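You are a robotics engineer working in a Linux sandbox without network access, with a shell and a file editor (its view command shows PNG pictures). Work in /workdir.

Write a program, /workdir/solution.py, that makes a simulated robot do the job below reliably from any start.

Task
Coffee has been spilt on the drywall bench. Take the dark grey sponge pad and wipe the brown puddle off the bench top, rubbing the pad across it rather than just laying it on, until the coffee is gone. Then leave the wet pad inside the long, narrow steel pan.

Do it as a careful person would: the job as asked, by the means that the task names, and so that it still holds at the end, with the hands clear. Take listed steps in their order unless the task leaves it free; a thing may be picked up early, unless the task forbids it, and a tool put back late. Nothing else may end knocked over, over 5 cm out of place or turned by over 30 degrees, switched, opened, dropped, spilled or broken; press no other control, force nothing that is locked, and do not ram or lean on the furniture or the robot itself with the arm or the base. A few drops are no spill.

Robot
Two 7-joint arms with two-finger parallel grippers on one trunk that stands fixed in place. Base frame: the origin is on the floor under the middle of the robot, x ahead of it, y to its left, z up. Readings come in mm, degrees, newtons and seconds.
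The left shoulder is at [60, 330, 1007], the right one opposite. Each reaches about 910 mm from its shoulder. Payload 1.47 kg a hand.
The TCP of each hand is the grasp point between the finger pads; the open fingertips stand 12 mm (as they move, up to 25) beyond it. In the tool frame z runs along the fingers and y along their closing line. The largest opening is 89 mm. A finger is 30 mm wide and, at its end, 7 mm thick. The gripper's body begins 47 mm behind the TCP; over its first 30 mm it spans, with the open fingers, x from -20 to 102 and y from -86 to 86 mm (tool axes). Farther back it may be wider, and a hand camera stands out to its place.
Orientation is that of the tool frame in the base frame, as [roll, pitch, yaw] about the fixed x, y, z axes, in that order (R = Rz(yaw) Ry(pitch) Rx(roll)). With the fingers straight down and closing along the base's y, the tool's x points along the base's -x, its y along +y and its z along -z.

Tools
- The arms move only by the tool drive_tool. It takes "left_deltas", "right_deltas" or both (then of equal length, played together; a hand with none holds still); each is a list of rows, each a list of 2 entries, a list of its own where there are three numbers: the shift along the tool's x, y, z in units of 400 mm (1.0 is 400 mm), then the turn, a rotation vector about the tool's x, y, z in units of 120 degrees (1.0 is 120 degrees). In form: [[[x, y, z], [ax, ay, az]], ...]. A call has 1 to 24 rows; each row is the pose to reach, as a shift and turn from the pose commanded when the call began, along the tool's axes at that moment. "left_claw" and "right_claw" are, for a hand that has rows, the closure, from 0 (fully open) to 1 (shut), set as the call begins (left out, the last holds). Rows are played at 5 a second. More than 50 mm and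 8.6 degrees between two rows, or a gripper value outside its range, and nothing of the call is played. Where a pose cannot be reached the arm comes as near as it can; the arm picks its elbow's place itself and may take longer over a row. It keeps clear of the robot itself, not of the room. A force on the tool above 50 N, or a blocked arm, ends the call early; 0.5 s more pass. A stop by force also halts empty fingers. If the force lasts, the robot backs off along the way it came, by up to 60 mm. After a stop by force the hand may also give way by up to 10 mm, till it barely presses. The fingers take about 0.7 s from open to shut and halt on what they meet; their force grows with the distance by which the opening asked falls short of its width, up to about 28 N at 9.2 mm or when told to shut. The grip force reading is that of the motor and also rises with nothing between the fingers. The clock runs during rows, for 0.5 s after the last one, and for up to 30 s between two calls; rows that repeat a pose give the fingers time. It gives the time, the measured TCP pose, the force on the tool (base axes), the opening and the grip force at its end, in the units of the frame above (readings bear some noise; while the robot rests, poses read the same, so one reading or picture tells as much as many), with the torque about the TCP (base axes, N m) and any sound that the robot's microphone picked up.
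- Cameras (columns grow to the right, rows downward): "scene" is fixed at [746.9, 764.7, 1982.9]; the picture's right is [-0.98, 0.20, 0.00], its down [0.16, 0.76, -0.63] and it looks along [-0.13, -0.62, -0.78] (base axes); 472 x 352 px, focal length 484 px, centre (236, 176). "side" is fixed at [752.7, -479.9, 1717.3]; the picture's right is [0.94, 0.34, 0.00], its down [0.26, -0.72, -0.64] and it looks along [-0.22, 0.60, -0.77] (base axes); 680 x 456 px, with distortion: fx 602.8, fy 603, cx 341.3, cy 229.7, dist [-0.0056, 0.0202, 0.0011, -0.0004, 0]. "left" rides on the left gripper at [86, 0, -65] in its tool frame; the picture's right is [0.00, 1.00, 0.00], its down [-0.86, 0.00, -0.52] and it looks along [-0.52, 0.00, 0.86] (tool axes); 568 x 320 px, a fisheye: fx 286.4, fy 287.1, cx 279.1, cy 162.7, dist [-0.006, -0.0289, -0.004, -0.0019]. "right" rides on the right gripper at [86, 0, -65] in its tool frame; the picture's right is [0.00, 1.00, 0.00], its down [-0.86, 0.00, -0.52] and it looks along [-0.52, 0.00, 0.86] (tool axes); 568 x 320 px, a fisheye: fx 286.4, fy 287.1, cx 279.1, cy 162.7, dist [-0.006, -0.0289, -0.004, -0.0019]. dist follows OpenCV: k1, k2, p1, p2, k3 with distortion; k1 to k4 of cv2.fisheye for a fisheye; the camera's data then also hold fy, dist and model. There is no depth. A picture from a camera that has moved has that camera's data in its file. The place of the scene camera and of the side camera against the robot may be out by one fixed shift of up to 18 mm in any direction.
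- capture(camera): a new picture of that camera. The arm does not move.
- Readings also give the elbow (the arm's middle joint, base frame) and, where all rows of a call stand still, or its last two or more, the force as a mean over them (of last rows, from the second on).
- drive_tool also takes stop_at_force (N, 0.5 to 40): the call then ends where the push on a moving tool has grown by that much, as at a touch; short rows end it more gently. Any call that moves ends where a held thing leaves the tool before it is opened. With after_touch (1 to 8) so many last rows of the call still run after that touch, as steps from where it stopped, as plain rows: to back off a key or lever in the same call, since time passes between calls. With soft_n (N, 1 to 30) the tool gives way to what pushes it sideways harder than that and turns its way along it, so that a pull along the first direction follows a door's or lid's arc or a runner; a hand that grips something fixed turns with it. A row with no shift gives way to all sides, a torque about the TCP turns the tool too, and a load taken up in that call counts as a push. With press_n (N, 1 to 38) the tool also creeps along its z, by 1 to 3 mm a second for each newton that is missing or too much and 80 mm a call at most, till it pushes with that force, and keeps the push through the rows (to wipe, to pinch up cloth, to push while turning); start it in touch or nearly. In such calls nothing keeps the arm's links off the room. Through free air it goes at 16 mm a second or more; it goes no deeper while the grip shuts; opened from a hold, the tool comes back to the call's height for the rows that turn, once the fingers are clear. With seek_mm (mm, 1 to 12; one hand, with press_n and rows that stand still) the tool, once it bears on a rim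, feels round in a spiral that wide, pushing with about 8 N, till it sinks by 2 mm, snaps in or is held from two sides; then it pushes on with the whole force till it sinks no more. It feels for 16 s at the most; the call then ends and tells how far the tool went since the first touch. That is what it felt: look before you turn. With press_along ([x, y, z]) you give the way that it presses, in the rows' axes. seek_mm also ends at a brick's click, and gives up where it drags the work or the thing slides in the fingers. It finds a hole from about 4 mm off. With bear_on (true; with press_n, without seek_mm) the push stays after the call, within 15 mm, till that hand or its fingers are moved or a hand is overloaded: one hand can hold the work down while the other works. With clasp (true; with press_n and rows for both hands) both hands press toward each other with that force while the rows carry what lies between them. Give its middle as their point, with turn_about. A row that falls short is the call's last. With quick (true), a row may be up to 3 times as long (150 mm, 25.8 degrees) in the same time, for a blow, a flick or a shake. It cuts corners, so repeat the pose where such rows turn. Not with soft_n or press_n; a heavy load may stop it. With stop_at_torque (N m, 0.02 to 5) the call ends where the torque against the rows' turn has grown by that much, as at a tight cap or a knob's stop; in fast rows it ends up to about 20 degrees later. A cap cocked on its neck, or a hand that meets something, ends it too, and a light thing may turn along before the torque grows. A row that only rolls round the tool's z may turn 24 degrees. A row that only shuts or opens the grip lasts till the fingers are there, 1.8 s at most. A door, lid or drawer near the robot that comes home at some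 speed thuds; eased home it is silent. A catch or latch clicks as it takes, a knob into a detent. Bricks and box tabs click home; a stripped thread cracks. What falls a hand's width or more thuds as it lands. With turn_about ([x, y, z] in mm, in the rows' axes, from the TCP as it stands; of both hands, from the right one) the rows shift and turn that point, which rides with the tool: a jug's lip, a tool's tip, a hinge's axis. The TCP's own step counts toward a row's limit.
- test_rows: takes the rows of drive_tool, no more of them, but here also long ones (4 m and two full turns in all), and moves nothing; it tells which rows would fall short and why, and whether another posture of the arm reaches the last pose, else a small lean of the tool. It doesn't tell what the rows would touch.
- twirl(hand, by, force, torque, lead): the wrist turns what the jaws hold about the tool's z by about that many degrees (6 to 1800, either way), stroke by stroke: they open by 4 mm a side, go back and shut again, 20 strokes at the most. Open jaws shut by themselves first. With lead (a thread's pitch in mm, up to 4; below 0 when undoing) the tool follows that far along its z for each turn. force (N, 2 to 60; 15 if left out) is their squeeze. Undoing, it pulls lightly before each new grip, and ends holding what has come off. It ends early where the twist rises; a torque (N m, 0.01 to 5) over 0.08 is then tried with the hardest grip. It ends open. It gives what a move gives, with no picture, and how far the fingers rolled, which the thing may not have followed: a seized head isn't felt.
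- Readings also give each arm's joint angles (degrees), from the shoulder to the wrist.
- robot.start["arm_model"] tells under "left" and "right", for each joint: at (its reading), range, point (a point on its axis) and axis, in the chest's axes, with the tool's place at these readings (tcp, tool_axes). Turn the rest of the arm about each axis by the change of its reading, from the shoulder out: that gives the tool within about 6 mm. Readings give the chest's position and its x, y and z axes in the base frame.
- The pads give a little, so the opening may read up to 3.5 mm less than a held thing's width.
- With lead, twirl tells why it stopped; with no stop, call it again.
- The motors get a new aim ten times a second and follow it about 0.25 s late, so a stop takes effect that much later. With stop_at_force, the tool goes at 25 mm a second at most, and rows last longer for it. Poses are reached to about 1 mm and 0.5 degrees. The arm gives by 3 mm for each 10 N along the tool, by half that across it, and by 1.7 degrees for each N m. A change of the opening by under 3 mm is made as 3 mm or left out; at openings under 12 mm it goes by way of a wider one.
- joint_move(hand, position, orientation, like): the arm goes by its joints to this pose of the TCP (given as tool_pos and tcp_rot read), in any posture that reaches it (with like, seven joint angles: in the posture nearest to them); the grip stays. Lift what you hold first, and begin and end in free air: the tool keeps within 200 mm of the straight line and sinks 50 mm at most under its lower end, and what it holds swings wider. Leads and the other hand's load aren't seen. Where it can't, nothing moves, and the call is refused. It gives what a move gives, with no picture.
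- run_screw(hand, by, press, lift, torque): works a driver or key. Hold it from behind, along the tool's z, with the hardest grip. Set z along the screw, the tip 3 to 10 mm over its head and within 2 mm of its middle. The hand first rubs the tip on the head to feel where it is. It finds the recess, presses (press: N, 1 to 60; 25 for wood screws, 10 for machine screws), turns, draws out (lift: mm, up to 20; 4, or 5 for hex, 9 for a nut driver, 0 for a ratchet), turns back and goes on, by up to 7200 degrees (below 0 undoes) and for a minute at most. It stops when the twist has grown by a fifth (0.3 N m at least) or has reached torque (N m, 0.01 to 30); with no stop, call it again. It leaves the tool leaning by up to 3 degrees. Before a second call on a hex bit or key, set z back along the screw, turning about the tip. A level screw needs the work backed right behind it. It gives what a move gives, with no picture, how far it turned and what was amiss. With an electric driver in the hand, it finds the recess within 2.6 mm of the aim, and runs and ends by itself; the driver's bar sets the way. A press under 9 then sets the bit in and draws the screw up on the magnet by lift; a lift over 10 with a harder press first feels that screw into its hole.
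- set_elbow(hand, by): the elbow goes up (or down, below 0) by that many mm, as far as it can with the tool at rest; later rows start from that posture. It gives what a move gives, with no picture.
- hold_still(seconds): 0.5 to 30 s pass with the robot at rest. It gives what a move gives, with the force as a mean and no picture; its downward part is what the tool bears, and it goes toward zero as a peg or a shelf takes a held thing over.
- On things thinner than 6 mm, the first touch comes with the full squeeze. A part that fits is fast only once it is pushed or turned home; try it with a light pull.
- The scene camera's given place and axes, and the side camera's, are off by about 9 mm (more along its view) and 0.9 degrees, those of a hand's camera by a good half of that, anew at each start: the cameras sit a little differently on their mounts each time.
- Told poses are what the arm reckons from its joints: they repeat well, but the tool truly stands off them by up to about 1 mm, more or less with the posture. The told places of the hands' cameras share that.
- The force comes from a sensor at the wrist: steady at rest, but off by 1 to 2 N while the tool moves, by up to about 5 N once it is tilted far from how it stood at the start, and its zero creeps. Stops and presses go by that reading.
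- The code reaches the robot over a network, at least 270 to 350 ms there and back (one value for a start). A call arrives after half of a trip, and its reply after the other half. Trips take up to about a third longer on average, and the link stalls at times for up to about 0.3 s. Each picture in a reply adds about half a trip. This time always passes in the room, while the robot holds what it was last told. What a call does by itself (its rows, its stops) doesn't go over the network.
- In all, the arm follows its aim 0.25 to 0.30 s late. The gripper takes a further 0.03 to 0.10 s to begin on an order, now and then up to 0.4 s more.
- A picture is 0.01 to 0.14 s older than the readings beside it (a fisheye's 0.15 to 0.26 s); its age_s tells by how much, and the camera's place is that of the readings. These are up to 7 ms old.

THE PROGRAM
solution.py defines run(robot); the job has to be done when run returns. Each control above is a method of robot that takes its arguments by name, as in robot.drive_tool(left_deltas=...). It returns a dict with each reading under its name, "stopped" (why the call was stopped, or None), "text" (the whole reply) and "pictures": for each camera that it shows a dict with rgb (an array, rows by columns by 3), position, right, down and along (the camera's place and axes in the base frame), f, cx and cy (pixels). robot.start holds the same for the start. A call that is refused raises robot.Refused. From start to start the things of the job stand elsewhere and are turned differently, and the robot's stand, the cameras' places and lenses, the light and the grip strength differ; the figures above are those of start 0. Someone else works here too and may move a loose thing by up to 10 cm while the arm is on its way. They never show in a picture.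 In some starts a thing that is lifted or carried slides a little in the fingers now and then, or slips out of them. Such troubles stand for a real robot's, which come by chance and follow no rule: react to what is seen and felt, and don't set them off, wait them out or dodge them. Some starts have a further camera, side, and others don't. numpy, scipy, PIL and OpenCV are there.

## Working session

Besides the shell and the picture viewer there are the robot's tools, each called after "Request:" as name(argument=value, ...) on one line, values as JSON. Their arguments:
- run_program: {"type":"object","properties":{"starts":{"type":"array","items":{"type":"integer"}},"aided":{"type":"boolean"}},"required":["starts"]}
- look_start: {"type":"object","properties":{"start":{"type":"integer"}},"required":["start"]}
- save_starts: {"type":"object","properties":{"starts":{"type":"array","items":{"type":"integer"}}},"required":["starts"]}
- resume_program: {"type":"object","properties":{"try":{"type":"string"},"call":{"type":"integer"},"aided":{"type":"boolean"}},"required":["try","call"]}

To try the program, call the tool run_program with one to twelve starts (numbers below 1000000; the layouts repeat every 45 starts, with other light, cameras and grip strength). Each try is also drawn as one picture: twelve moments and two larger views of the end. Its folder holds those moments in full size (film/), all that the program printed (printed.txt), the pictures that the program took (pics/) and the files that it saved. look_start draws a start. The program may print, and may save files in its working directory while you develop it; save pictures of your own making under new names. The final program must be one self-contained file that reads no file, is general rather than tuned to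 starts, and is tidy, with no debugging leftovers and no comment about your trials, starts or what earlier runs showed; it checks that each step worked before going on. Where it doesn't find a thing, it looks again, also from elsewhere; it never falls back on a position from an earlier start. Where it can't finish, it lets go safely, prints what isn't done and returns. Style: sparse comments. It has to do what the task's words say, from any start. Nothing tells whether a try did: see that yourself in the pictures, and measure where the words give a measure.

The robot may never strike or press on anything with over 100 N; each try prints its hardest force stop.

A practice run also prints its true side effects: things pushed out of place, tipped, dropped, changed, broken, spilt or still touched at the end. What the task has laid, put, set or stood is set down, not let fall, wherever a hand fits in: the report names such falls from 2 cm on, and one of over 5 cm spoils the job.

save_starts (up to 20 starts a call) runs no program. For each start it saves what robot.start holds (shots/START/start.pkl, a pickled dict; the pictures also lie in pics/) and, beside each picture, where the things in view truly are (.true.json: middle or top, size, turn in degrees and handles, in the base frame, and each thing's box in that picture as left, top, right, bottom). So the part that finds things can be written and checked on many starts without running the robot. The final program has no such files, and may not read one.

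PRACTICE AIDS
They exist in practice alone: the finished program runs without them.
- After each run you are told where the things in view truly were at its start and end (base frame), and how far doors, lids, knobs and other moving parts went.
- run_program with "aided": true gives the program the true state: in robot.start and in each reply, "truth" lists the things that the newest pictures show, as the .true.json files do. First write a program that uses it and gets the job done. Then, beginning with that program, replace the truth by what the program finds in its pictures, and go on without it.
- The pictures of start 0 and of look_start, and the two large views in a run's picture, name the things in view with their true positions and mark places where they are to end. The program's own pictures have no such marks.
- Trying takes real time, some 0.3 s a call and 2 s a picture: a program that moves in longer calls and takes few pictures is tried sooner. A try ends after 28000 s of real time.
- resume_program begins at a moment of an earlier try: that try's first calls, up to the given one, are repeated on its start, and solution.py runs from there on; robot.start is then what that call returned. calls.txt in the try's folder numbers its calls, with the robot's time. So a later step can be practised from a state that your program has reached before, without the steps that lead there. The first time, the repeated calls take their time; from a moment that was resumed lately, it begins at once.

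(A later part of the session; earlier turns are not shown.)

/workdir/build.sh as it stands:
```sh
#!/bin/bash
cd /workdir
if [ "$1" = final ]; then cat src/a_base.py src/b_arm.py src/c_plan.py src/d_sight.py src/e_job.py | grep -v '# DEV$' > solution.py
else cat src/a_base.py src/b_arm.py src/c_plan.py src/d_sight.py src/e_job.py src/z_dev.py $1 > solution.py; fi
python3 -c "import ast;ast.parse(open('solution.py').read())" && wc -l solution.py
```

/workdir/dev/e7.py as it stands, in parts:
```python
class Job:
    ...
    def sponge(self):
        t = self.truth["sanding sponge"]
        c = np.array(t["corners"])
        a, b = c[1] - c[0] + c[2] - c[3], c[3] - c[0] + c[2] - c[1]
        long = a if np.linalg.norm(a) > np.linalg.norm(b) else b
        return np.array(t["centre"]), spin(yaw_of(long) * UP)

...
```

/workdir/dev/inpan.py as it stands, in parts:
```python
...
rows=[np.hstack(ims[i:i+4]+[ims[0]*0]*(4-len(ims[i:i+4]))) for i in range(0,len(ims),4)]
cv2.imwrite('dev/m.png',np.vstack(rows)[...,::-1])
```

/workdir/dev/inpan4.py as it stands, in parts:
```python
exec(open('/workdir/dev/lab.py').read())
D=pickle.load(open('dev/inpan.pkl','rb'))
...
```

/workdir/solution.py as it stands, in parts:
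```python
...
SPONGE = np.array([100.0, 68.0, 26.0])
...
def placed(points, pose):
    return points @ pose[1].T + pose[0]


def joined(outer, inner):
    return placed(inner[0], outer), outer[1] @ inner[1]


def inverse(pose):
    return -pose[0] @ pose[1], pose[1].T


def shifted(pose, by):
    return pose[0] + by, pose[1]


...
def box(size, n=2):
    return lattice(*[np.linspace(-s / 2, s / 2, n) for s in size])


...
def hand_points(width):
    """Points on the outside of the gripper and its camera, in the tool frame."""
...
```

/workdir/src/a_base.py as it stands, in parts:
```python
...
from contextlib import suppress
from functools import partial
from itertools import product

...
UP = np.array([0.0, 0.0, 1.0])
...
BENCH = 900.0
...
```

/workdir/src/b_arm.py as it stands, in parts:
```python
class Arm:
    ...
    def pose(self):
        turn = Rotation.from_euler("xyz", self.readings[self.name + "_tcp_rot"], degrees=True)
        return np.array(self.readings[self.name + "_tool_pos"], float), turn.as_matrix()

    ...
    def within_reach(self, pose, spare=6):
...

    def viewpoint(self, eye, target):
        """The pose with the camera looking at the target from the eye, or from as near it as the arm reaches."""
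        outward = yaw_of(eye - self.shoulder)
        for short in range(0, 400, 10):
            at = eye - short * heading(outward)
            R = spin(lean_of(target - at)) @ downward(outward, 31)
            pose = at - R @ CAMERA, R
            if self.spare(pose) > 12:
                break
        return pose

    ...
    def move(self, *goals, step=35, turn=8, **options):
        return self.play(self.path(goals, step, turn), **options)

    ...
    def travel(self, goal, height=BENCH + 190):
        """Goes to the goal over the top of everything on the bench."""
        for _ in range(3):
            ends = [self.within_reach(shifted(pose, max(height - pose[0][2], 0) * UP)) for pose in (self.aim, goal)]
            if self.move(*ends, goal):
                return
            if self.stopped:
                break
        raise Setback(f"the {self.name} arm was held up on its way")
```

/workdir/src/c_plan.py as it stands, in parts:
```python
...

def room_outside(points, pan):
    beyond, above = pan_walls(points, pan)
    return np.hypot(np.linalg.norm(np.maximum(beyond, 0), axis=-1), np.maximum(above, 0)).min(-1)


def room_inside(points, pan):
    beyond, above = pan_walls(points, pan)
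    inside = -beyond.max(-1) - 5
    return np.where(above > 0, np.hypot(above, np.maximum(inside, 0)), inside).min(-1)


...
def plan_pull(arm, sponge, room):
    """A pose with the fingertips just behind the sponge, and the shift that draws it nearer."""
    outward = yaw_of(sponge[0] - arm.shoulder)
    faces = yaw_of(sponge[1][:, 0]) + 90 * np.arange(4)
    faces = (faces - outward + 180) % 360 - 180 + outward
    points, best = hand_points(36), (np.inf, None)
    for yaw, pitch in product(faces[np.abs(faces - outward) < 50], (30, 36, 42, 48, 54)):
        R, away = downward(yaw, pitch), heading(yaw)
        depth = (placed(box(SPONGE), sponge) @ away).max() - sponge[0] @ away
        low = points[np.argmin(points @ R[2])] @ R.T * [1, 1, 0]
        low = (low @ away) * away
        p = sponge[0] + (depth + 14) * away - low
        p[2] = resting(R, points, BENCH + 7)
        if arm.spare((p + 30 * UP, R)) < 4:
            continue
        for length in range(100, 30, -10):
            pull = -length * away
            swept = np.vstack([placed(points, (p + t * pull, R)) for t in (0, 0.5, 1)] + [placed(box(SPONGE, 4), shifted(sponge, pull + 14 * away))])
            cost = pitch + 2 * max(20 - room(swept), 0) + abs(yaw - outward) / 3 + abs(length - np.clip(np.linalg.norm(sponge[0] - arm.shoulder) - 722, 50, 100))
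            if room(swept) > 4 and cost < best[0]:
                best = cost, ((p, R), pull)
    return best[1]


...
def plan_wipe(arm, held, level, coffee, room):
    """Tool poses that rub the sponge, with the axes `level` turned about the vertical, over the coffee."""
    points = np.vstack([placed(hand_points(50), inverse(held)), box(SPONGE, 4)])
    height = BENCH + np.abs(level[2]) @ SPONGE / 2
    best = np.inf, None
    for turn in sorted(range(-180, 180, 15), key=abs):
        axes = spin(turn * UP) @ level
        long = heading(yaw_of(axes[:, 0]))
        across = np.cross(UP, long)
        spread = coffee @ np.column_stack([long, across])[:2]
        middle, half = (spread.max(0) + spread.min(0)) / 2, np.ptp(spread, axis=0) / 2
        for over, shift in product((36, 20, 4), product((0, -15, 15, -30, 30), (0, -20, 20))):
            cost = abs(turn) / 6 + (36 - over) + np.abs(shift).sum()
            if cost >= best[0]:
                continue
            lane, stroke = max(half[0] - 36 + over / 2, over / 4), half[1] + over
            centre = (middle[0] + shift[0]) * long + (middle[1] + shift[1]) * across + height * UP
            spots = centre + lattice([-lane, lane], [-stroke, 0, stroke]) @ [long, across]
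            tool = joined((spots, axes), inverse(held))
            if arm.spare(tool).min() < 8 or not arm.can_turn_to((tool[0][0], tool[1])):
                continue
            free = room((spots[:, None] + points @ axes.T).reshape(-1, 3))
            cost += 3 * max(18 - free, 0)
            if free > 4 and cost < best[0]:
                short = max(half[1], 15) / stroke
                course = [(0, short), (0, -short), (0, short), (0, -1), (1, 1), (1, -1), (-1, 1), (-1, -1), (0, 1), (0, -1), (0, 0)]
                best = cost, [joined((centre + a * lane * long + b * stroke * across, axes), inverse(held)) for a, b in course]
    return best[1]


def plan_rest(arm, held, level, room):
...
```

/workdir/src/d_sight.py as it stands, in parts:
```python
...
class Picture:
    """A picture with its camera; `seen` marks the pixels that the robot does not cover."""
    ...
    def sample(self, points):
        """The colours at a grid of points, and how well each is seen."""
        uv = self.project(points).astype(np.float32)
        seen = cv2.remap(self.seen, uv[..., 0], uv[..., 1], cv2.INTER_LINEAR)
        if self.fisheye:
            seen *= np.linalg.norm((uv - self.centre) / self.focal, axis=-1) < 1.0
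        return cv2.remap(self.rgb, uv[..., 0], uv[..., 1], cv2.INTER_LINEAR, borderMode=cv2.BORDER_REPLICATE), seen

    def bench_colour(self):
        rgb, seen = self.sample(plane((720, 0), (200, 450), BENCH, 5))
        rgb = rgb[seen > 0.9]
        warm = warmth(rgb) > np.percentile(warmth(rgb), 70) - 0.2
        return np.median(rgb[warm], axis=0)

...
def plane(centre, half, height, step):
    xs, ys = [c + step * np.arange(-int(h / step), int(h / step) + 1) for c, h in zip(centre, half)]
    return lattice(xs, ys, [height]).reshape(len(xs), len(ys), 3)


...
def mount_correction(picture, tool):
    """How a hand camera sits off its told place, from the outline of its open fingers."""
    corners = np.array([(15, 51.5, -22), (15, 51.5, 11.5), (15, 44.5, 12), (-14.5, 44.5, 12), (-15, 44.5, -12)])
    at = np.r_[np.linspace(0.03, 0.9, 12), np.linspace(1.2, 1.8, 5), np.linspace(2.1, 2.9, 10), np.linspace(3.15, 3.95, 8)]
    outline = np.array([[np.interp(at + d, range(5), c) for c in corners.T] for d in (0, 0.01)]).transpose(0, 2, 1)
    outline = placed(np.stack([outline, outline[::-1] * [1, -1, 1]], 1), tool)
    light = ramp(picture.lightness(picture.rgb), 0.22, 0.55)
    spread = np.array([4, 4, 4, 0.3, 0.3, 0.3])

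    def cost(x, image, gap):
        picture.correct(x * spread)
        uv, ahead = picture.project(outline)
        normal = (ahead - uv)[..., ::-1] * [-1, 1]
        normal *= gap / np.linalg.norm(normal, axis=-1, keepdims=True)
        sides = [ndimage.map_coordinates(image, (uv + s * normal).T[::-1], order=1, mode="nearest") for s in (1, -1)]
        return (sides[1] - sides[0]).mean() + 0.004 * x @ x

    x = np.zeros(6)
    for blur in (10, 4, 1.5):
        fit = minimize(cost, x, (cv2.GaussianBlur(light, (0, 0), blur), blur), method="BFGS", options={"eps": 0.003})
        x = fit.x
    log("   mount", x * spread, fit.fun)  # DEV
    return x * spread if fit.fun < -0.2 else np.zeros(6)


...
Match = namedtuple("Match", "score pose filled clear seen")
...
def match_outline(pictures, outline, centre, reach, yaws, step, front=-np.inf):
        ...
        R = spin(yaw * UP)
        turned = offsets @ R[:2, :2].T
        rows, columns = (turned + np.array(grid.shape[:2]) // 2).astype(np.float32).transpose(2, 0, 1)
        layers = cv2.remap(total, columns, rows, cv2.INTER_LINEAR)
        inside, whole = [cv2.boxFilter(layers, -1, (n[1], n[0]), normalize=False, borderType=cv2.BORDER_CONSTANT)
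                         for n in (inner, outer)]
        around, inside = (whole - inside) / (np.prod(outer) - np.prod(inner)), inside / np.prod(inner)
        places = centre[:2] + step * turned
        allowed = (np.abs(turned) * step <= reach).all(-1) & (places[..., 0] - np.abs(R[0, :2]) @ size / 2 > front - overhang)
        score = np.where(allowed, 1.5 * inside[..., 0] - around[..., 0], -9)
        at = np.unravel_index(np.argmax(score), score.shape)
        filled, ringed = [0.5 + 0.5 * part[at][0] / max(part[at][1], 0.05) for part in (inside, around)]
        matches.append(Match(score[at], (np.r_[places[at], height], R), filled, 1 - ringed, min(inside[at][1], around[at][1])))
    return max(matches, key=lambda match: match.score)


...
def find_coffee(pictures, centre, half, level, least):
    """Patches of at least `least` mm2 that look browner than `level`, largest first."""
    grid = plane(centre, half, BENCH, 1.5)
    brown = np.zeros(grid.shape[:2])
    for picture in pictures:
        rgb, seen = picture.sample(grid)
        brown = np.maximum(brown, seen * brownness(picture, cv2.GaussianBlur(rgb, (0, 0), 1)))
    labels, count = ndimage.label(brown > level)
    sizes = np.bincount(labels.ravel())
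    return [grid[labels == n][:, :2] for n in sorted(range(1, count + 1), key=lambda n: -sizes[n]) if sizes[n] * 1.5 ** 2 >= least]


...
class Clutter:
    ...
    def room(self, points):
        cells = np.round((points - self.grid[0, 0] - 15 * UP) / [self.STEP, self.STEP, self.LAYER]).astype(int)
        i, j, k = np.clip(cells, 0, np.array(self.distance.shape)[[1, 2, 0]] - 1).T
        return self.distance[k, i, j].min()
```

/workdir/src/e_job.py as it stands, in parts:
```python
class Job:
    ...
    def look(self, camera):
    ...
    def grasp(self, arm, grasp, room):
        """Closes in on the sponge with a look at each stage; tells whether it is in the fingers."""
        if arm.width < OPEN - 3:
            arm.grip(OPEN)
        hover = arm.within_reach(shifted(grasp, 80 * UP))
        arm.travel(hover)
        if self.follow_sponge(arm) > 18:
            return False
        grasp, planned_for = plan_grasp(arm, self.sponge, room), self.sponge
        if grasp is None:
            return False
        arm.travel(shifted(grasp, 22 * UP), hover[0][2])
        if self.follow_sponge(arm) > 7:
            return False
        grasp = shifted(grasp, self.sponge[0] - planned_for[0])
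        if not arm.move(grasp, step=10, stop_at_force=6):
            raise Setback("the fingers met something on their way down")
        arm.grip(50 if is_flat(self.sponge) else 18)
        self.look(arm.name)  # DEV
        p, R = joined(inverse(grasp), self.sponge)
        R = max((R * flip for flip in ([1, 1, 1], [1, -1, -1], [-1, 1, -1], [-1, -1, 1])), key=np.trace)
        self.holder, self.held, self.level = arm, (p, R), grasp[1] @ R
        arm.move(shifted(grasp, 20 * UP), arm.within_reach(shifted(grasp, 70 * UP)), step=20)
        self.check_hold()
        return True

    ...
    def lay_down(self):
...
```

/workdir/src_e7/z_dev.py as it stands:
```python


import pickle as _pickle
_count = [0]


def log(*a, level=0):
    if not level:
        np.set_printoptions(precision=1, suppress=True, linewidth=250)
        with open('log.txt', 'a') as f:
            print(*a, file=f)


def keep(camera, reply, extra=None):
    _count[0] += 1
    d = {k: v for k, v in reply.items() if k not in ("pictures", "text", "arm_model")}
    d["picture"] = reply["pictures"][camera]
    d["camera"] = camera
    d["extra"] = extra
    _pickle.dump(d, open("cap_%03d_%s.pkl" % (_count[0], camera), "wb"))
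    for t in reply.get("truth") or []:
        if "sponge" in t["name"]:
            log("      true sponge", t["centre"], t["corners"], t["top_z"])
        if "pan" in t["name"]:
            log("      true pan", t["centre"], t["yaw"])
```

```bash
cd /workdir && python3 - <<'E'
def edit(p,pairs):
    s=open(p).read()
    for a,b in pairs:
        assert s.count(a)==1,(p,a,s.count(a))
        s=s.replace(a,b)
    open(p,'w').write(s)
edit('src/c_plan.py',[
("""    points, best = hand_points(36), (np.inf, None)
    for yaw, pitch in product(faces""","""    wanted = np.clip(np.linalg.norm(sponge[0] - arm.shoulder) - 722, 50, 100)
    points, best = hand_points(36), (np.inf, None)
    for yaw, pitch in product(faces"""),
("""            swept = np.vstack([placed(points, (p + t * pull, R)) for t in (0, 0.5, 1)] + [placed(box(SPONGE, 4), shifted(sponge, pull + 14 * away))])
            cost = pitch + 2 * max(20 - room(swept), 0) + abs(yaw - outward) / 3 + abs(length - np.clip(np.linalg.norm(sponge[0] - arm.shoulder) - 722, 50, 100))
            if room(swept) > 4 and cost < best[0]:
""","""            drawn = placed(box(SPONGE, 4), shifted(sponge, pull + 14 * away))
            free = room(np.vstack([drawn] + [placed(points, (p + t * pull, R)) for t in (0, 0.5, 1)]))
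            cost = pitch + 2 * max(20 - free, 0) + abs(yaw - outward) / 3 + abs(length - wanted)
            if free > 4 and cost < best[0]:
"""),
("""                course = [(0, short), (0, -short), (0, short), (0, -1), (1, 1), (1, -1), (-1, 1), (-1, -1), (0, 1), (0, -1), (0, 0)]
                best = cost, [joined((centre + a * lane * long + b * stroke * across, axes), inverse(held)) for a, b in course]
""","""                course = [(0, short), (0, -short), (0, short), (0, -1), (1, 1), (1, -1),
                          (-1, 1), (-1, -1), (0, 1), (0, -1), (0, 0)]
                stops = centre + np.array(course) @ [lane * long, stroke * across]
                best = cost, [joined((stop, axes), inverse(held)) for stop in stops]
"""),
('''def room_outside(points, pan):
''','''def room_outside(points, pan):
    """How far the points keep from the pan as a solid block."""
'''),
('''def room_inside(points, pan):
''','''def room_inside(points, pan):
    """How far points in or over the pan keep from its walls."""
'''),
])
edit('src/d_sight.py',[
("""    at = np.r_[np.linspace(0.03, 0.9, 12), np.linspace(1.2, 1.8, 5), np.linspace(2.1, 2.9, 10), np.linspace(3.15, 3.95, 8)]
""","""    at = np.r_[0.03:0.9:12j, 1.2:1.8:5j, 2.1:2.9:10j, 3.15:3.95:8j]
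"""),
("""        allowed = (np.abs(turned) * step <= reach).all(-1) & (places[..., 0] - np.abs(R[0, :2]) @ size / 2 > front - overhang)
        score = np.where(allowed, 1.5 * inside[..., 0] - around[..., 0], -9)
""","""        on_bench = places[..., 0] - np.abs(R[0, :2]) @ size / 2 > front - overhang
        near = (np.abs(turned) * step <= reach).all(-1)
        score = np.where(on_bench & near, 1.5 * inside[..., 0] - around[..., 0], -9)
"""),
("""        matches.append(Match(score[at], (np.r_[places[at], height], R), filled, 1 - ringed, min(inside[at][1], around[at][1])))
""","""        visible = min(inside[at][1], around[at][1])
        matches.append(Match(score[at], (np.r_[places[at], height], R), filled, 1 - ringed, visible))
"""),
("""    sizes = np.bincount(labels.ravel())
    return [grid[labels == n][:, :2] for n in sorted(range(1, count + 1), key=lambda n: -sizes[n]) if sizes[n] * 1.5 ** 2 >= least]
""","""    areas = np.bincount(labels.ravel()) * 1.5 ** 2
    patches = [grid[labels == n][:, :2] for n in range(1, count + 1) if areas[n] >= least]
    return sorted(patches, key=len, reverse=True)
"""),
])
edit('src/e_job.py',[
("""        self.look(arm.name)  # DEV
""",""),
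])
E
./build.sh final; awk 'length>120{print FILENAME": "FNR": "length": "$0}' solution.py; sed -n '/^class Job/,$p' solution.py | sed -n '190,330p'
```

```text
959 solution.py
            self.take_anew("the sponge did not bear on the bench as it should")

    def remains(self):
        """Looks at the wiped place with the free hand; returns the points that are still brown."""
        arm, free = self.holder, self.other(self.holder)
        middle = np.r_[self.spill.mean(0), BENCH]
        aside = middle + [60, -260 * arm.inward, 200]
        arm.travel(arm.within_reach((aside, arm.aim[1])))
        for offset in ([0, 0, 300], [-60, 120 * arm.inward, 330]):
            free.travel(free.viewpoint(middle + offset, middle))
            self.check_hold()
            picture = self.look(free.name)
            if picture.sample(np.c_[self.spill, np.full(len(self.spill), BENCH)][None])[1].mean() > 0.99:
                patches = find_coffee([picture], middle[:2], np.ptp(self.spill, axis=0) / 2 + 90, 0.5, 8)
                return np.vstack(patches + [np.zeros((0, 2))])
        raise Setback("the wiped place is hidden")

    def wipe_up(self):
        while not self.clean and self.wipes < 6:
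            self.wipe()
            self.wipes += 1
            left = self.remains()
            # Small spots that further rubbing does not shrink are marks in the wood.
            self.clean = len(left) == 0 or 0.7 * len(self.coffee) < len(left) < 0.04 * len(self.spill)
            self.coffee = left

    def hand_over(self):
        """The free hand takes the sponge by its thickness, at the end that the holder leaves free."""
        giver, taker = self.holder, self.other(self.holder)
        shown = np.array([570, -10 * giver.inward, BENCH + 200]), downward(0, 0, -45 * giver.inward)
        take = joined(shown, (np.array([32, -33 * giver.inward, 0]), spin([-90 * giver.inward, 0, 0])))
        ready = shifted(take, -75 * take[1][:, 2])
        taker.travel(shifted(ready, -120 * take[1][:, 2]))
        giver.travel(joined(shown, inverse(shifted(self.held, [0, 0, 5]))))
        self.check_hold()
        taker.grip(70)
        taker.move(ready)
        if taker.move(take, step=15, stop_at_force=8):
            taker.grip(18)
        if not taker.holds or taker.width > 26:
            taker.grip(70)
            taker.move(ready, step=15)
            self.check_hold()
            self.take_anew("the other hand did not get hold of the sponge")
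        giver.grip(82)
        giver.move(shifted(giver.aim, -70 * giver.aim[1][:, 2]), step=15)
        self.holder, self.held = taker, joined(inverse(take), shown)
        self.level = downward(0) @ self.held[1]
        self.check_hold()

    def put_in_pan(self):
        arm = self.holder
        plan = next(filter(None, (plan_set_down(arm, self.held, self.pan, gap) for gap in (0, 15, 35))), None)
        if plan is None:
            self.pass_on("the pan is out of this hand's reach")
        over, down = plan
        self.watch_pan(self.other(arm), self.pan[0])
        arm.travel(arm.within_reach(shifted(over, 60 * UP)))
        arm.move(over, step=20, stop_at_force=8)
        self.check_hold()
        close = refine([self.check_pan()[arm.name]], PAN_TOP, self.pan).pose
        across = self.pan[1][:, 1]
        off = (placed(placed(down[0], inverse(self.pan)), close) - down[0]) @ across * across
        over, down = shifted(over, off), shifted(down, off)
        arm.move(over)
        try:
            for force in (3, 5):
                arm.move(shifted(down, 10 * unit(down[0] - over[0])), step=10, stop_at_force=force)
                self.check_hold()
                self.check_pan()
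                if arm.pose[0][2] < down[0][2] + 16:
                    arm.grip(36)
                    self.holder = None
                    return
        finally:
            arm.move(over, step=12)
        self.take_anew("the sponge met something above the pan's floor")

    def lay_down(self):
        arm = self.holder
        rest = self.plan_on_bench(plan_rest)
        if rest is None:
            raise Setback("there is no free spot for the sponge")
        self.watch_pan(self.other(arm), rest[0])
        arm.travel(shifted(rest, 30 * UP))
        arm.move(rest, step=6, stop_at_force=4)
        arm.grip(OPEN if arm.width > 35 else 50)
        self.holder = None
        arm.move(shifted(arm.aim, 50 * UP), step=15)

    def take_anew(self, why):
        """Lays the sponge down, to be picked up with a fresh grip."""
        self.lay_down()
        raise Setback(why)

    def pass_on(self, why):
        self.picker = self.other(self.holder)
        self.take_anew(why)

    def work(self):
        for _ in range(10):
            try:
                if not self.survey() or self.in_pan:
                    return
                if not self.holder:
                    self.pick_up()
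                self.wipe_up()
                if self.holder.width > 35:
                    self.hand_over()
                self.put_in_pan()
                self.in_pan = self.look_into_pan()
                if self.in_pan:
                    return
            except (Setback, self.robot.Refused) as setback:
                print("Trying again:", setback)

    def give_up(self):
        steps = [self.lay_down] if self.holder and self.holder.holds else []
        for step in steps + [partial(arm.travel, arm.aim, BENCH + 300) for arm in self.arms.values()]:
            with suppress(Setback, self.robot.Refused):
                step()


def run(robot):
    job = Job(robot)
    job.work()
    if not job.in_pan:
        job.give_up()
        print("Not done: the sponge is not in the pan.")
    if not job.clean:
        print("Not done: the coffee is not all wiped up.")
```

```bash
cd /workdir && python3 - <<'E'
def edit(p,pairs):
    s=open(p).read()
    for a,b in pairs:
        assert s.count(a)==1,(p,a,s.count(a))
        s=s.replace(a,b)
    open(p,'w').write(s)
edit('src/a_base.py',[("from functools import partial\n","")])
edit('src/b_arm.py',[
("""    def viewpoint(self, eye, target):
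""","""    def raised(self, pose, height):
        return self.within_reach(shifted(pose, max(height - pose[0][2], 0) * UP))

    def viewpoint(self, eye, target):
"""),
("""            ends = [self.within_reach(shifted(pose, max(height - pose[0][2], 0) * UP)) for pose in (self.aim, goal)]
            if self.move(*ends, goal):
""","""            if self.move(self.raised(self.aim, height), self.raised(goal, height), goal):
"""),
])
edit('src/e_job.py',[
("""        steps = [self.lay_down] if self.holder and self.holder.holds else []
        for step in steps + [partial(arm.travel, arm.aim, BENCH + 300) for arm in self.arms.values()]:
            with suppress(Setback, self.robot.Refused):
                step()
""","""        if self.holder and self.holder.holds:
            with suppress(Setback, self.robot.Refused):
                self.lay_down()
        for arm in self.arms.values():
            with suppress(self.robot.Refused):
                arm.move(arm.raised(arm.aim, BENCH + 300))
"""),
])
E
./build.sh
```

```text
1018 solution.py
```

Request:
run_program(starts=[17,900,903,904,910,915,917,920,922,923,926,927], aided=true)

```text
start 17: the program ran to its end; ended at 139 s after 56 calls; force stops 0; side effects: none; picture: runs/019_start17/film.png
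truly, at the start (base frame, mm): sanding sponge middle [766.0, -200.0, 913.0]; mud pan middle [631.0, 2.0, 939.0], turned -14.0 degrees; rubber float middle [546.0, 200.0, 937.0], turned 5.0 degrees
truly, at the end (base frame, mm): sanding sponge middle [577.0, 20.0, 938.0]; mud pan middle [631.0, 2.0, 939.0], turned -14.0 degrees; rubber float middle [546.0, 200.0, 937.0], turned 5.0 degrees

start 900: the program ran to its end; ended at 139 s after 57 calls; force stops 0; side effects: none; picture: runs/019_start900/film.png
truly, at the start (base frame, mm): sanding sponge middle [766.0, -100.0, 913.0]; mud pan middle [757.0, 119.0, 939.0], turned 153.0 degrees; rubber float middle [546.0, 300.0, 937.0], turned 5.0 degrees; dust mask middle [566.0, -369.0, 932.0], turned -90.0 degrees
truly, at the end (base frame, mm): sanding sponge middle [709.0, 140.0, 938.0]; mud pan middle [757.0, 119.0, 939.0], turned 153.0 degrees; dust mask middle [566.0, -369.0, 932.0], turned -90.0 degrees; rubber float middle [546.0, 300.0, 937.0], turned 5.0 degrees; abrasive box middle [1013.0, 101.0, 1537.0], turned -91.0 degrees; abrasive box middle [1012.0, 249.0, 1537.0], turned -90.0 degrees; abrasive box middle [1011.0, 99.0, 1572.0], turned -88.0 degrees

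start 903: the program ran to its end; ended at 129 s after 55 calls; force stops 0; side effects: none; picture: runs/019_start903/film.png
truly, at the start (base frame, mm): sanding sponge middle [766.0, -150.0, 913.0]; mud pan middle [593.0, -17.0, 939.0], turned -170.0 degrees; rubber float middle [546.0, 250.0, 937.0], turned 5.0 degrees
truly, at the end (base frame, mm): sanding sponge middle [562.0, -18.0, 938.0]; mud pan middle [593.0, -17.0, 939.0], turned -170.0 degrees; rubber float middle [546.0, 250.0, 937.0], turned 5.0 degrees; joint compound tub middle [566.0, 470.0, 970.0], turned -90.0 degrees

start 904: the program ran to its end; ended at 164 s after 68 calls; force stops 0; side effects: none; picture: runs/019_start904/film.png
truly, at the start (base frame, mm): sanding sponge middle [816.0, -200.0, 913.0]; mud pan middle [831.0, 110.0, 939.0], turned 119.0 degrees; rubber float middle [596.0, 200.0, 937.0], turned 5.0 degrees
truly, at the end (base frame, mm): sanding sponge middle [802.0, 180.0, 938.0]; mud pan middle [831.0, 110.0, 939.0], turned 119.0 degrees; rubber float middle [596.0, 200.0, 937.0], turned 5.0 degrees; abrasive box middle [1062.0, 149.0, 1537.0], turned -90.0 degrees; joint compound tub middle [616.0, 420.0, 970.0], turned -90.0 degrees; abrasive box middle [1063.0, 1.0, 1537.0], turned -91.0 degrees; abrasive box middle [1059.0, 150.0, 1572.0], turned -88.0 degrees

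start 910: the program ran to its end; ended at 132 s after 55 calls; force stops 0; side effects: none; picture: runs/019_start910/film.png
truly, at the start (base frame, mm): sanding sponge middle [766.0, -150.0, 913.0]; mud pan middle [729.0, 270.0, 939.0], turned 86.0 degrees; rubber float middle [546.0, 250.0, 937.0], turned 5.0 degrees
truly, at the end (base frame, mm): sanding sponge middle [730.0, 271.0, 938.0]; mud pan middle [729.0, 270.0, 939.0], turned 86.0 degrees; rubber float middle [546.0, 250.0, 937.0], turned 5.0 degrees; joint compound tub middle [566.0, 470.0, 970.0], turned -90.0 degrees; abrasive box middle [1011.0, 348.0, 1537.0], turned -88.0 degrees; abrasive box middle [1012.0, 199.0, 1537.0], turned -90.0 degrees

start 915: the program ran to its end; ended at 133 s after 55 calls; force stops 0; side effects: none; picture: runs/019_start915/film.png
truly, at the start (base frame, mm): sanding sponge middle [766.0, -100.0, 913.0]; mud pan middle [830.0, 147.0, 939.0], turned -98.0 degrees; rubber float middle [546.0, 300.0, 937.0], turned 5.0 degrees; dust mask middle [566.0, -350.0, 932.0], turned -90.0 degrees
truly, at the end (base frame, mm): sanding sponge middle [835.0, 116.0, 938.0]; mud pan middle [830.0, 147.0, 939.0], turned -98.0 degrees; dust mask middle [566.0, -350.0, 932.0], turned -90.0 degrees; abrasive box middle [1013.0, 101.0, 1537.0], turned -91.0 degrees; abrasive box middle [1012.0, 249.0, 1537.0], turned -90.0 degrees; rubber float middle [546.0, 300.0, 937.0], turned 5.0 degrees; abrasive box middle [1011.0, 99.0, 1572.0], turned -88.0 degrees; abrasive box middle [1009.0, 250.0, 1572.0], turned -88.0 degrees; mesh tape roll middle [1016.0, 180.0, 924.0], turned -90.0 degrees; screw box middle [969.0, -149.0, 1550.0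], turned -90.0 degrees; abrasive box middle [1010.0, 102.0, 1607.0], turned -92.0 degrees; screw box middle [970.0, -279.0, 1550.0], turned -92.0 degrees

start 917: the program ran to its end; ended at 131 s after 55 calls; force stops 0; side effects: none; picture: runs/019_start917/film.png
truly, at the start (base frame, mm): sanding sponge middle [766.0, -200.0, 913.0]; mud pan middle [631.0, 2.0, 939.0], turned -14.0 degrees; rubber float middle [546.0, 200.0, 937.0], turned 5.0 degrees
truly, at the end (base frame, mm): sanding sponge middle [587.0, 17.0, 938.0]; mud pan middle [631.0, 2.0, 939.0], turned -14.0 degrees; rubber float middle [546.0, 200.0, 937.0], turned 5.0 degrees

start 920: the program ran to its end; ended at 132 s after 55 calls; force stops 0; side effects: none; picture: runs/019_start920/film.png
truly, at the start (base frame, mm): sanding sponge middle [766.0, -200.0, 913.0]; mud pan middle [677.0, 17.0, 939.0], turned 11.0 degrees; rubber float middle [546.0, 200.0, 937.0], turned 5.0 degrees; joint compound tub middle [566.0, 420.0, 970.0], turned -90.0 degrees; dust mask middle [477.0, -500.0, 932.0], turned -90.0 degrees
truly, at the end (base frame, mm): sanding sponge middle [607.0, 8.0, 938.0]; mud pan middle [677.0, 17.0, 939.0], turned 11.0 degrees; rubber float middle [546.0, 200.0, 937.0], turned 5.0 degrees; dust mask middle [477.0, -500.0, 932.0], turned -90.0 degrees

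start 922: the program ran to its end; ended at 136 s after 55 calls; force stops 0; side effects: none; picture: runs/019_start922/film.png
truly, at the start (base frame, mm): sanding sponge middle [766.0, -200.0, 913.0]; mud pan middle [678.0, -24.0, 939.0], turned 2.0 degrees; rubber float middle [546.0, 200.0, 937.0], turned 5.0 degrees
truly, at the end (base frame, mm): sanding sponge middle [621.0, -25.0, 938.0]; mud pan middle [678.0, -24.0, 939.0], turned 2.0 degrees; joint compound tub middle [566.0, 420.0, 970.0], turned -90.0 degrees; rubber float middle [546.0, 200.0, 937.0], turned 5.0 degrees

start 923: the program ran to its end; ended at 143 s after 56 calls; force stops 0; side effects: none; picture: runs/019_start923/film.png
truly, at the start (base frame, mm): sanding sponge middle [766.0, -200.0, 913.0]; mud pan middle [733.0, 106.0, 939.0], turned 105.0 degrees; rubber float middle [546.0, 200.0, 937.0], turned 5.0 degrees; joint compound tub middle [566.0, 420.0, 970.0], turned -90.0 degrees
truly, at the end (base frame, mm): sanding sponge middle [712.0, 174.0, 938.0]; mud pan middle [733.0, 106.0, 939.0], turned 105.0 degrees; rubber float middle [546.0, 200.0, 937.0], turned 5.0 degrees; abrasive box middle [1012.0, 149.0, 1537.0], turned -90.0 degrees; joint compound tub middle [566.0, 420.0, 970.0], turned -90.0 degrees

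start 926: the program ran to its end; ended at 128 s after 55 calls; force stops 0; side effects: none; picture: runs/019_start926/film.png
truly, at the start (base frame, mm): sanding sponge middle [766.0, -150.0, 913.0]; mud pan middle [616.0, 17.0, 939.0], turned 167.0 degrees; dust mask middle [525.0, -450.0, 932.0], turned -90.0 degrees; rubber float middle [546.0, 250.0, 937.0], turned 5.0 degrees
truly, at the end (base frame, mm): sanding sponge middle [586.0, 27.0, 938.0]; mud pan middle [616.0, 17.0, 939.0], turned 167.0 degrees; rubber float middle [546.0, 250.0, 937.0], turned 5.0 degrees; dust mask middle [525.0, -450.0, 932.0], turned -90.0 degrees

start 927: the program ran to its end; ended at 139 s after 55 calls; force stops 0; side effects: none; picture: runs/019_start927/film.png
truly, at the start (base frame, mm): sanding sponge middle [766.0, -150.0, 913.0]; mud pan middle [751.0, 106.0, 939.0], turned 71.0 degrees; rubber float middle [546.0, 250.0, 937.0], turned 5.0 degrees
truly, at the end (base frame, mm): sanding sponge middle [752.0, 106.0, 938.0]; mud pan middle [751.0, 106.0, 939.0], turned 71.0 degrees; rubber float middle [546.0, 250.0, 937.0], turned 5.0 degrees; abrasive box middle [1013.0, 51.0, 1537.0], turned -91.0 degrees; abrasive box middle [1012.0, 199.0, 1537.0], turned -90.0 degrees; dust mask middle [667.0, -450.0, 932.0], turned -90.0 degrees
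```

```bash
cd /workdir && ./build.sh final && grep -nE "[^.]log\(|keep\(|truth|DEV|open\(|pickle" solution.py; cp solution.py dev/final_v1.py; md5sum solution.py
```

```text
962 solution.py
00ba3ed7d4c2c546d9217a5f4f8da3e8  solution.py
```

Request:
run_program(starts=[30,31,32,33,34,35,36,37,38,39,40,41])

```text
start 30: the program ran to its end; ended at 133 s after 55 calls; force stops 0; side effects: none; picture: runs/020_start30/film.png
truly, at the start (base frame, mm): sanding sponge middle [766.0, -150.0, 913.0]; mud pan middle [793.0, 234.0, 939.0], turned 111.0 degrees; rubber float middle [546.0, 250.0, 937.0], turned 5.0 degrees
truly, at the end (base frame, mm): sanding sponge middle [772.0, 299.0, 938.0]; mud pan middle [793.0, 234.0, 939.0], turned 111.0 degrees; rubber float middle [546.0, 250.0, 937.0], turned 5.0 degrees; abrasive box middle [1012.0, 199.0, 1537.0], turned -90.0 degrees; abrasive box middle [1011.0, 348.0, 1537.0], turned -88.0 degrees; joint compound tub middle [566.0, 470.0, 970.0], turned -90.0 degrees; abrasive box middle [1009.0, 200.0, 1572.0], turned -88.0 degrees; abrasive box middle [1009.0, 352.0, 1572.0], turned -91.0 degrees; joint tape roll middle [1014.0, 298.0, 926.0], turned -91.0 degrees; abrasive box middle [1013.0, 51.0, 1537.0], turned -91.0 degrees; screw box middle [969.0, -199.0, 1550.0], turned -90.0 degrees; mesh tape roll middle [1016.0, 130.0, 924.0], turned -90.0 degrees; dust mask middle [615.0, -450.0, 932.0], turned -90.0 degrees
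truly, parts that move: mud mixer speed dial turns from 0 (shut) to 120 (open) degrees: 0 at the start, 0 to 0 on the way, 0 at the end

start 31: the program ran to its end; ended at 151 s after 68 calls; force stops 0; side effects: none; picture: runs/020_start31/film.png
truly, at the start (base frame, mm): sanding sponge middle [816.0, -200.0, 913.0]; mud pan middle [746.0, 157.0, 939.0], turned 93.0 degrees; rubber float middle [596.0, 200.0, 937.0], turned 5.0 degrees
truly, at the end (base frame, mm): sanding sponge middle [745.0, 197.0, 938.0]; mud pan middle [746.0, 157.0, 939.0], turned 93.0 degrees; rubber float middle [596.0, 200.0, 937.0], turned 5.0 degrees; joint compound tub middle [616.0, 420.0, 970.0], turned -90.0 degrees

start 32: the program ran to its end; ended at 128 s after 54 calls; force stops 0; side effects: none; picture: runs/020_start32/film.png
truly, at the start (base frame, mm): sanding sponge middle [766.0, -150.0, 913.0]; mud pan middle [563.0, 36.0, 939.0], turned 151.0 degrees; rubber float middle [546.0, 250.0, 937.0], turned 5.0 degrees
truly, at the end (base frame, mm): sanding sponge middle [567.0, 39.0, 938.0]; mud pan middle [563.0, 36.0, 939.0], turned 151.0 degrees; rubber float middle [546.0, 250.0, 937.0], turned 5.0 degrees; dust mask middle [650.0, -450.0, 932.0], turned -90.0 degrees

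start 33: the program ran to its end; ended at 138 s after 55 calls; force stops 0; side effects: none; picture: runs/020_start33/film.png
truly, at the start (base frame, mm): sanding sponge middle [766.0, -150.0, 913.0]; mud pan middle [762.0, 94.0, 939.0], turned 95.0 degrees
truly, at the end (base frame, mm): sanding sponge middle [768.0, 110.0, 938.0]; mud pan middle [762.0, 94.0, 939.0], turned 95.0 degrees; rubber float middle [546.0, 250.0, 937.0], turned 5.0 degrees; abrasive box middle [1013.0, 51.0, 1537.0], turned -91.0 degrees; abrasive box middle [1012.0, 199.0, 1537.0], turned -90.0 degrees; abrasive box middle [1011.0, 49.0, 1572.0], turned -88.0 degrees; dust mask middle [495.0, -450.0, 932.0], turned -90.0 degrees; abrasive box middle [1009.0, 200.0, 1572.0], turned -88.0 degrees

start 34: the program ran to its end; ended at 133 s after 55 calls; force stops 0; side effects: none; picture: runs/020_start34/film.png
truly, at the start (base frame, mm): sanding sponge middle [766.0, -150.0, 913.0]; mud pan middle [704.0, 69.0, 939.0], turned -84.0 degrees; rubber float middle [546.0, 250.0, 937.0], turned 5.0 degrees
truly, at the end (base frame, mm): sanding sponge middle [699.0, 126.0, 938.0]; mud pan middle [704.0, 69.0, 939.0], turned -84.0 degrees; rubber float middle [546.0, 250.0, 937.0], turned 5.0 degrees; dust mask middle [673.0, -450.0, 932.0], turned -90.0 degrees; abrasive box middle [1013.0, 51.0, 1537.0], turned -91.0 degrees

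start 35: the program ran to its end; ended at 138 s after 55 calls; force stops 0; side effects: none; picture: runs/020_start35/film.png
truly, at the start (base frame, mm): sanding sponge middle [766.0, -150.0, 913.0]; mud pan middle [753.0, 183.0, 939.0], turned -102.0 degrees; rubber float middle [546.0, 250.0, 937.0], turned 5.0 degrees
truly, at the end (base frame, mm): sanding sponge middle [757.0, 180.0, 938.0]; mud pan middle [753.0, 183.0, 939.0], turned -102.0 degrees; rubber float middle [546.0, 250.0, 937.0], turned 5.0 degrees; abrasive box middle [1012.0, 199.0, 1537.0], turned -90.0 degrees; abrasive box middle [1009.0, 200.0, 1572.0], turned -88.0 degrees; abrasive box middle [1013.0, 51.0, 1537.0], turned -91.0 degrees; joint compound tub middle [566.0, 470.0, 970.0], turned -90.0 degrees; abrasive box middle [1011.0, 348.0, 1537.0], turned -88.0 degrees; dust mask middle [644.0, -450.0, 932.0], turned -90.0 degrees

start 36: the program ran to its end; ended at 162 s after 69 calls; force stops 0; side effects: none; picture: runs/020_start36/film.png
truly, at the start (base frame, mm): sanding sponge middle [816.0, -200.0, 913.0]; mud pan middle [677.0, -67.0, 939.0], turned 4.0 degrees; rubber float middle [596.0, 200.0, 937.0], turned 5.0 degrees
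truly, at the end (base frame, mm): sanding sponge middle [623.0, -67.0, 938.0]; mud pan middle [677.0, -67.0, 939.0], turned 4.0 degrees; rubber float middle [596.0, 200.0, 937.0], turned 5.0 degrees; joint compound tub middle [616.0, 420.0, 970.0], turned -90.0 degrees

start 37: the program ran to its end; ended at 135 s after 55 calls; force stops 0; side effects: none; picture: runs/020_start37/film.png
truly, at the start (base frame, mm): sanding sponge middle [766.0, -200.0, 913.0]; mud pan middle [795.0, 103.0, 939.0], turned 115.0 degrees; rubber float middle [546.0, 200.0, 937.0], turned 5.0 degrees
truly, at the end (base frame, mm): sanding sponge middle [775.0, 155.0, 938.0]; mud pan middle [795.0, 103.0, 939.0], turned 115.0 degrees; rubber float middle [546.0, 200.0, 937.0], turned 5.0 degrees; abrasive box middle [1012.0, 149.0, 1537.0], turned -90.0 degrees; abrasive box middle [1013.0, 1.0, 1537.0], turned -91.0 degrees; abrasive box middle [1009.0, 150.0, 1572.0], turned -88.0 degrees; abrasive box middle [1011.0, 298.0, 1537.0], turned -88.0 degrees; mesh tape roll middle [1016.0, 80.0, 924.0], turned -90.0 degrees; abrasive box middle [1011.0, -1.0, 1572.0], turned -88.0 degrees; screw box middle [969.0, -249.0, 1550.0], turned -90.0 degrees; joint compound tub middle [566.0, 420.0, 970.0], turned -90.0 degrees; joint tape roll middle [1014.0, 248.0, 926.0], turned -91.0 degrees

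start 38: the program ran to its end; ended at 136 s after 56 calls; force stops 0; side effects: none; picture: runs/020_start38/film.png
truly, at the start (base frame, mm): sanding sponge middle [766.0, -200.0, 913.0]; mud pan middle [729.0, 98.0, 939.0], turned -98.0 degrees; rubber float middle [546.0, 200.0, 937.0], turned 5.0 degrees
truly, at the end (base frame, mm): sanding sponge middle [734.0, 115.0, 938.0]; mud pan middle [729.0, 98.0, 939.0], turned -98.0 degrees; rubber float middle [546.0, 200.0, 937.0], turned 5.0 degrees; abrasive box middle [1012.0, 149.0, 1537.0], turned -90.0 degrees; joint compound tub middle [566.0, 420.0, 970.0], turned -90.0 degrees; abrasive box middle [1013.0, 1.0, 1537.0], turned -91.0 degrees

start 39: the program ran to its end; ended at 140 s after 56 calls; force stops 0; side effects: none; picture: runs/020_start39/film.png
truly, at the start (base frame, mm): sanding sponge middle [766.0, -150.0, 913.0]; mud pan middle [623.0, 43.0, 939.0], turned 20.0 degrees
truly, at the end (base frame, mm): sanding sponge middle [623.0, 39.0, 938.0]; mud pan middle [623.0, 43.0, 939.0], turned 20.0 degrees; rubber float middle [546.0, 250.0, 937.0], turned 5.0 degrees; dust mask middle [636.0, -450.0, 932.0], turned -90.0 degrees

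start 40: the program ran to its end; ended at 159 s after 68 calls; force stops 0; side effects: none; picture: runs/020_start40/film.png
truly, at the start (base frame, mm): sanding sponge middle [816.0, -200.0, 913.0]; mud pan middle [841.0, 125.0, 939.0], turned -58.0 degrees
truly, at the end (base frame, mm): sanding sponge middle [825.0, 150.0, 938.0]; mud pan middle [841.0, 125.0, 939.0], turned -58.0 degrees; rubber float middle [596.0, 200.0, 937.0], turned 5.0 degrees; abrasive box middle [1062.0, 149.0, 1537.0], turned -90.0 degrees; joint compound tub middle [616.0, 420.0, 970.0], turned -90.0 degrees; dust mask middle [616.0, -446.0, 932.0], turned -90.0 degrees; abrasive box middle [1059.0, 150.0, 1572.0], turned -88.0 degrees; abrasive box middle [1063.0, 1.0, 1537.0], turned -91.0 degrees; abrasive box middle [1061.0, 298.0, 1537.0], turned -88.0 degrees

start 41: the program ran to its end; ended at 129 s after 55 calls; force stops 0; side effects: none; picture: runs/020_start41/film.png
truly, at the start (base frame, mm): sanding sponge middle [766.0, -100.0, 913.0]; mud pan middle [685.0, 92.0, 939.0], turned 4.0 degrees
truly, at the end (base frame, mm): sanding sponge middle [613.0, 88.0, 938.0]; mud pan middle [685.0, 92.0, 939.0], turned 4.0 degrees; rubber float middle [546.0, 300.0, 937.0], turned 5.0 degrees; dust mask middle [488.0, -400.0, 932.0], turned -90.0 degrees
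```

```bash
cd /workdir && ls runs/020_start30 runs/020_start30/pics runs/020_start30/film; cat runs/020_start*/printed.txt; cat runs/020_start30/pics/$(ls runs/020_start30/pics | grep json | head -1); grep -n capture runs/020_start30/calls.txt
```

```text
runs/020_start30:
calls.txt
film
film.png
pics
printed.txt
solution.py

runs/020_start30/film:
00_0s.png
01_13s.png
02_25s.png
03_36s.png
04_49s.png
05_61s.png
06_66s.png
07_82s.png
08_95s.png
09_109s.png
10_123s.png
11_133s.png

runs/020_start30/pics:
000_left.json
000_left.png
000_right.json
000_right.png
000_scene.json
000_scene.png
000_side.json
000_side.png
007_right.json
007_right.png
008_left.json
008_left.png
009_scene.json
009_scene.png
010_side.json
010_side.png
014_right.json
014_right.png
015_left.json
015_left.png
017_right.json
017_right.png
018_left.json
018_left.png
026_right.json
026_right.png
027_left.json
027_left.png
044_left.json
044_left.png
061_right.json
061_right.png
062_left.json
062_left.png
066_right.json
066_right.png
067_left.json
067_left.png
074_left.json
074_left.png
{"position": [218.4, 101.6, 1333.6], "right": [0.0002, 1.0, 0.0005], "down": [0.8562, -0.0004, 0.5168], "along": [0.5168, 0.0003, -0.8562], "f": 286.4, "cx": 279.1, "cy": 162.7, "fy": 287.1, "dist": [-0.006, -0.0289, -0.004, -0.0019], "model": "fisheye", "age_s": 0.211}5:5 15.6 s capture
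6:6 16.0 s capture
7:7 17.6 s capture
8:8 18.0 s capture
11:11 25.0 s capture
12:12 25.5 s capture
14:14 28.0 s capture
15:15 28.4 s capture
21:21 40.0 s capture
22:22 40.4 s capture
33:33 77.9 s capture
45:45 113.2 s capture
46:46 113.6 s capture
49:49 120.4 s capture
50:50 120.9 s capture
55:55 132.6 s capture
```

```bash
cd /workdir && cat > dev/verify.py <<'E'
exec(open('/workdir/dev/lab.py').read())
from PIL import Image
def load(f):
    d=json.load(open(f[:-4]+'.json')); d['rgb']=np.array(Image.open(f).convert('RGB')); P=Picture(d); return P
cells=[]
for d in sorted(glob.glob(sys.argv[1])):
    F=sorted(glob.glob(d+'/pics/*.png'))
    first=[f for f in F if 'right' in f and '/000_' not in f][0]
    P=load(first); P.wood=P.bench_colour()
    spill=find_coffee([P],np.array([700,0]),np.array([280,480]),0.8,300)[0]; mid=np.r_[spill.mean(0),BENCH]
    best=None
    for f in F:
        if 'left' in f or 'right' in f:
            Q=load(f); e=np.linalg.norm(Q.pose[0]-mid-300*UP)
            if e<120 and Q.pose[0][2]>1150: best=Q
    last=load(F[-1])
    g=plane(mid[:2],(110,110),BENCH,1.1)
    a,b=[X.sample(g)[0][::-1,::-1].astype(np.uint8) for X in (P,best)]
    c=cv2.resize(last.rgb.astype(np.uint8)[:260,130:430],(232,201))
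    im=np.hstack([a,b,c]).copy(); cv2.putText(im,d.split('start')[1],(3,16),0,0.6,(0,0,255),2); cells.append(im)
if len(cells)%2: cells.append(cells[0]*0)
cv2.imwrite('dev/m.png',np.vstack([np.hstack(cells[i:i+2]) for i in range(0,len(cells),2)])[...,::-1])
E
python3 dev/verify.py 'runs/020_*'
```

```text
Traceback (most recent call last):
  File "/workdir/dev/verify.py", line 20, in <module>
    im=np.hstack([a,b,c]).copy(); cv2.putText(im,d.split('start')[1],(3,16),0,0.6,(0,0,255),2); cells.append(im)
       ~~~~~~~~~^^^^^^^^^
ValueError: all the input array dimensions except for the concatenation axis must match exactly, but along dimension 0, the array at index 0 has size 199 and the array at index 2 has size 201
```

View /workdir/dev/m.png

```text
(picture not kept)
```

```bash
cd /workdir && sed -i 's/(232,201)/(232,len(a))/' dev/verify.py && python3 dev/verify.py 'runs/020_*' && cp dev/m.png dev/v020.png
```

```text
(no output)
```

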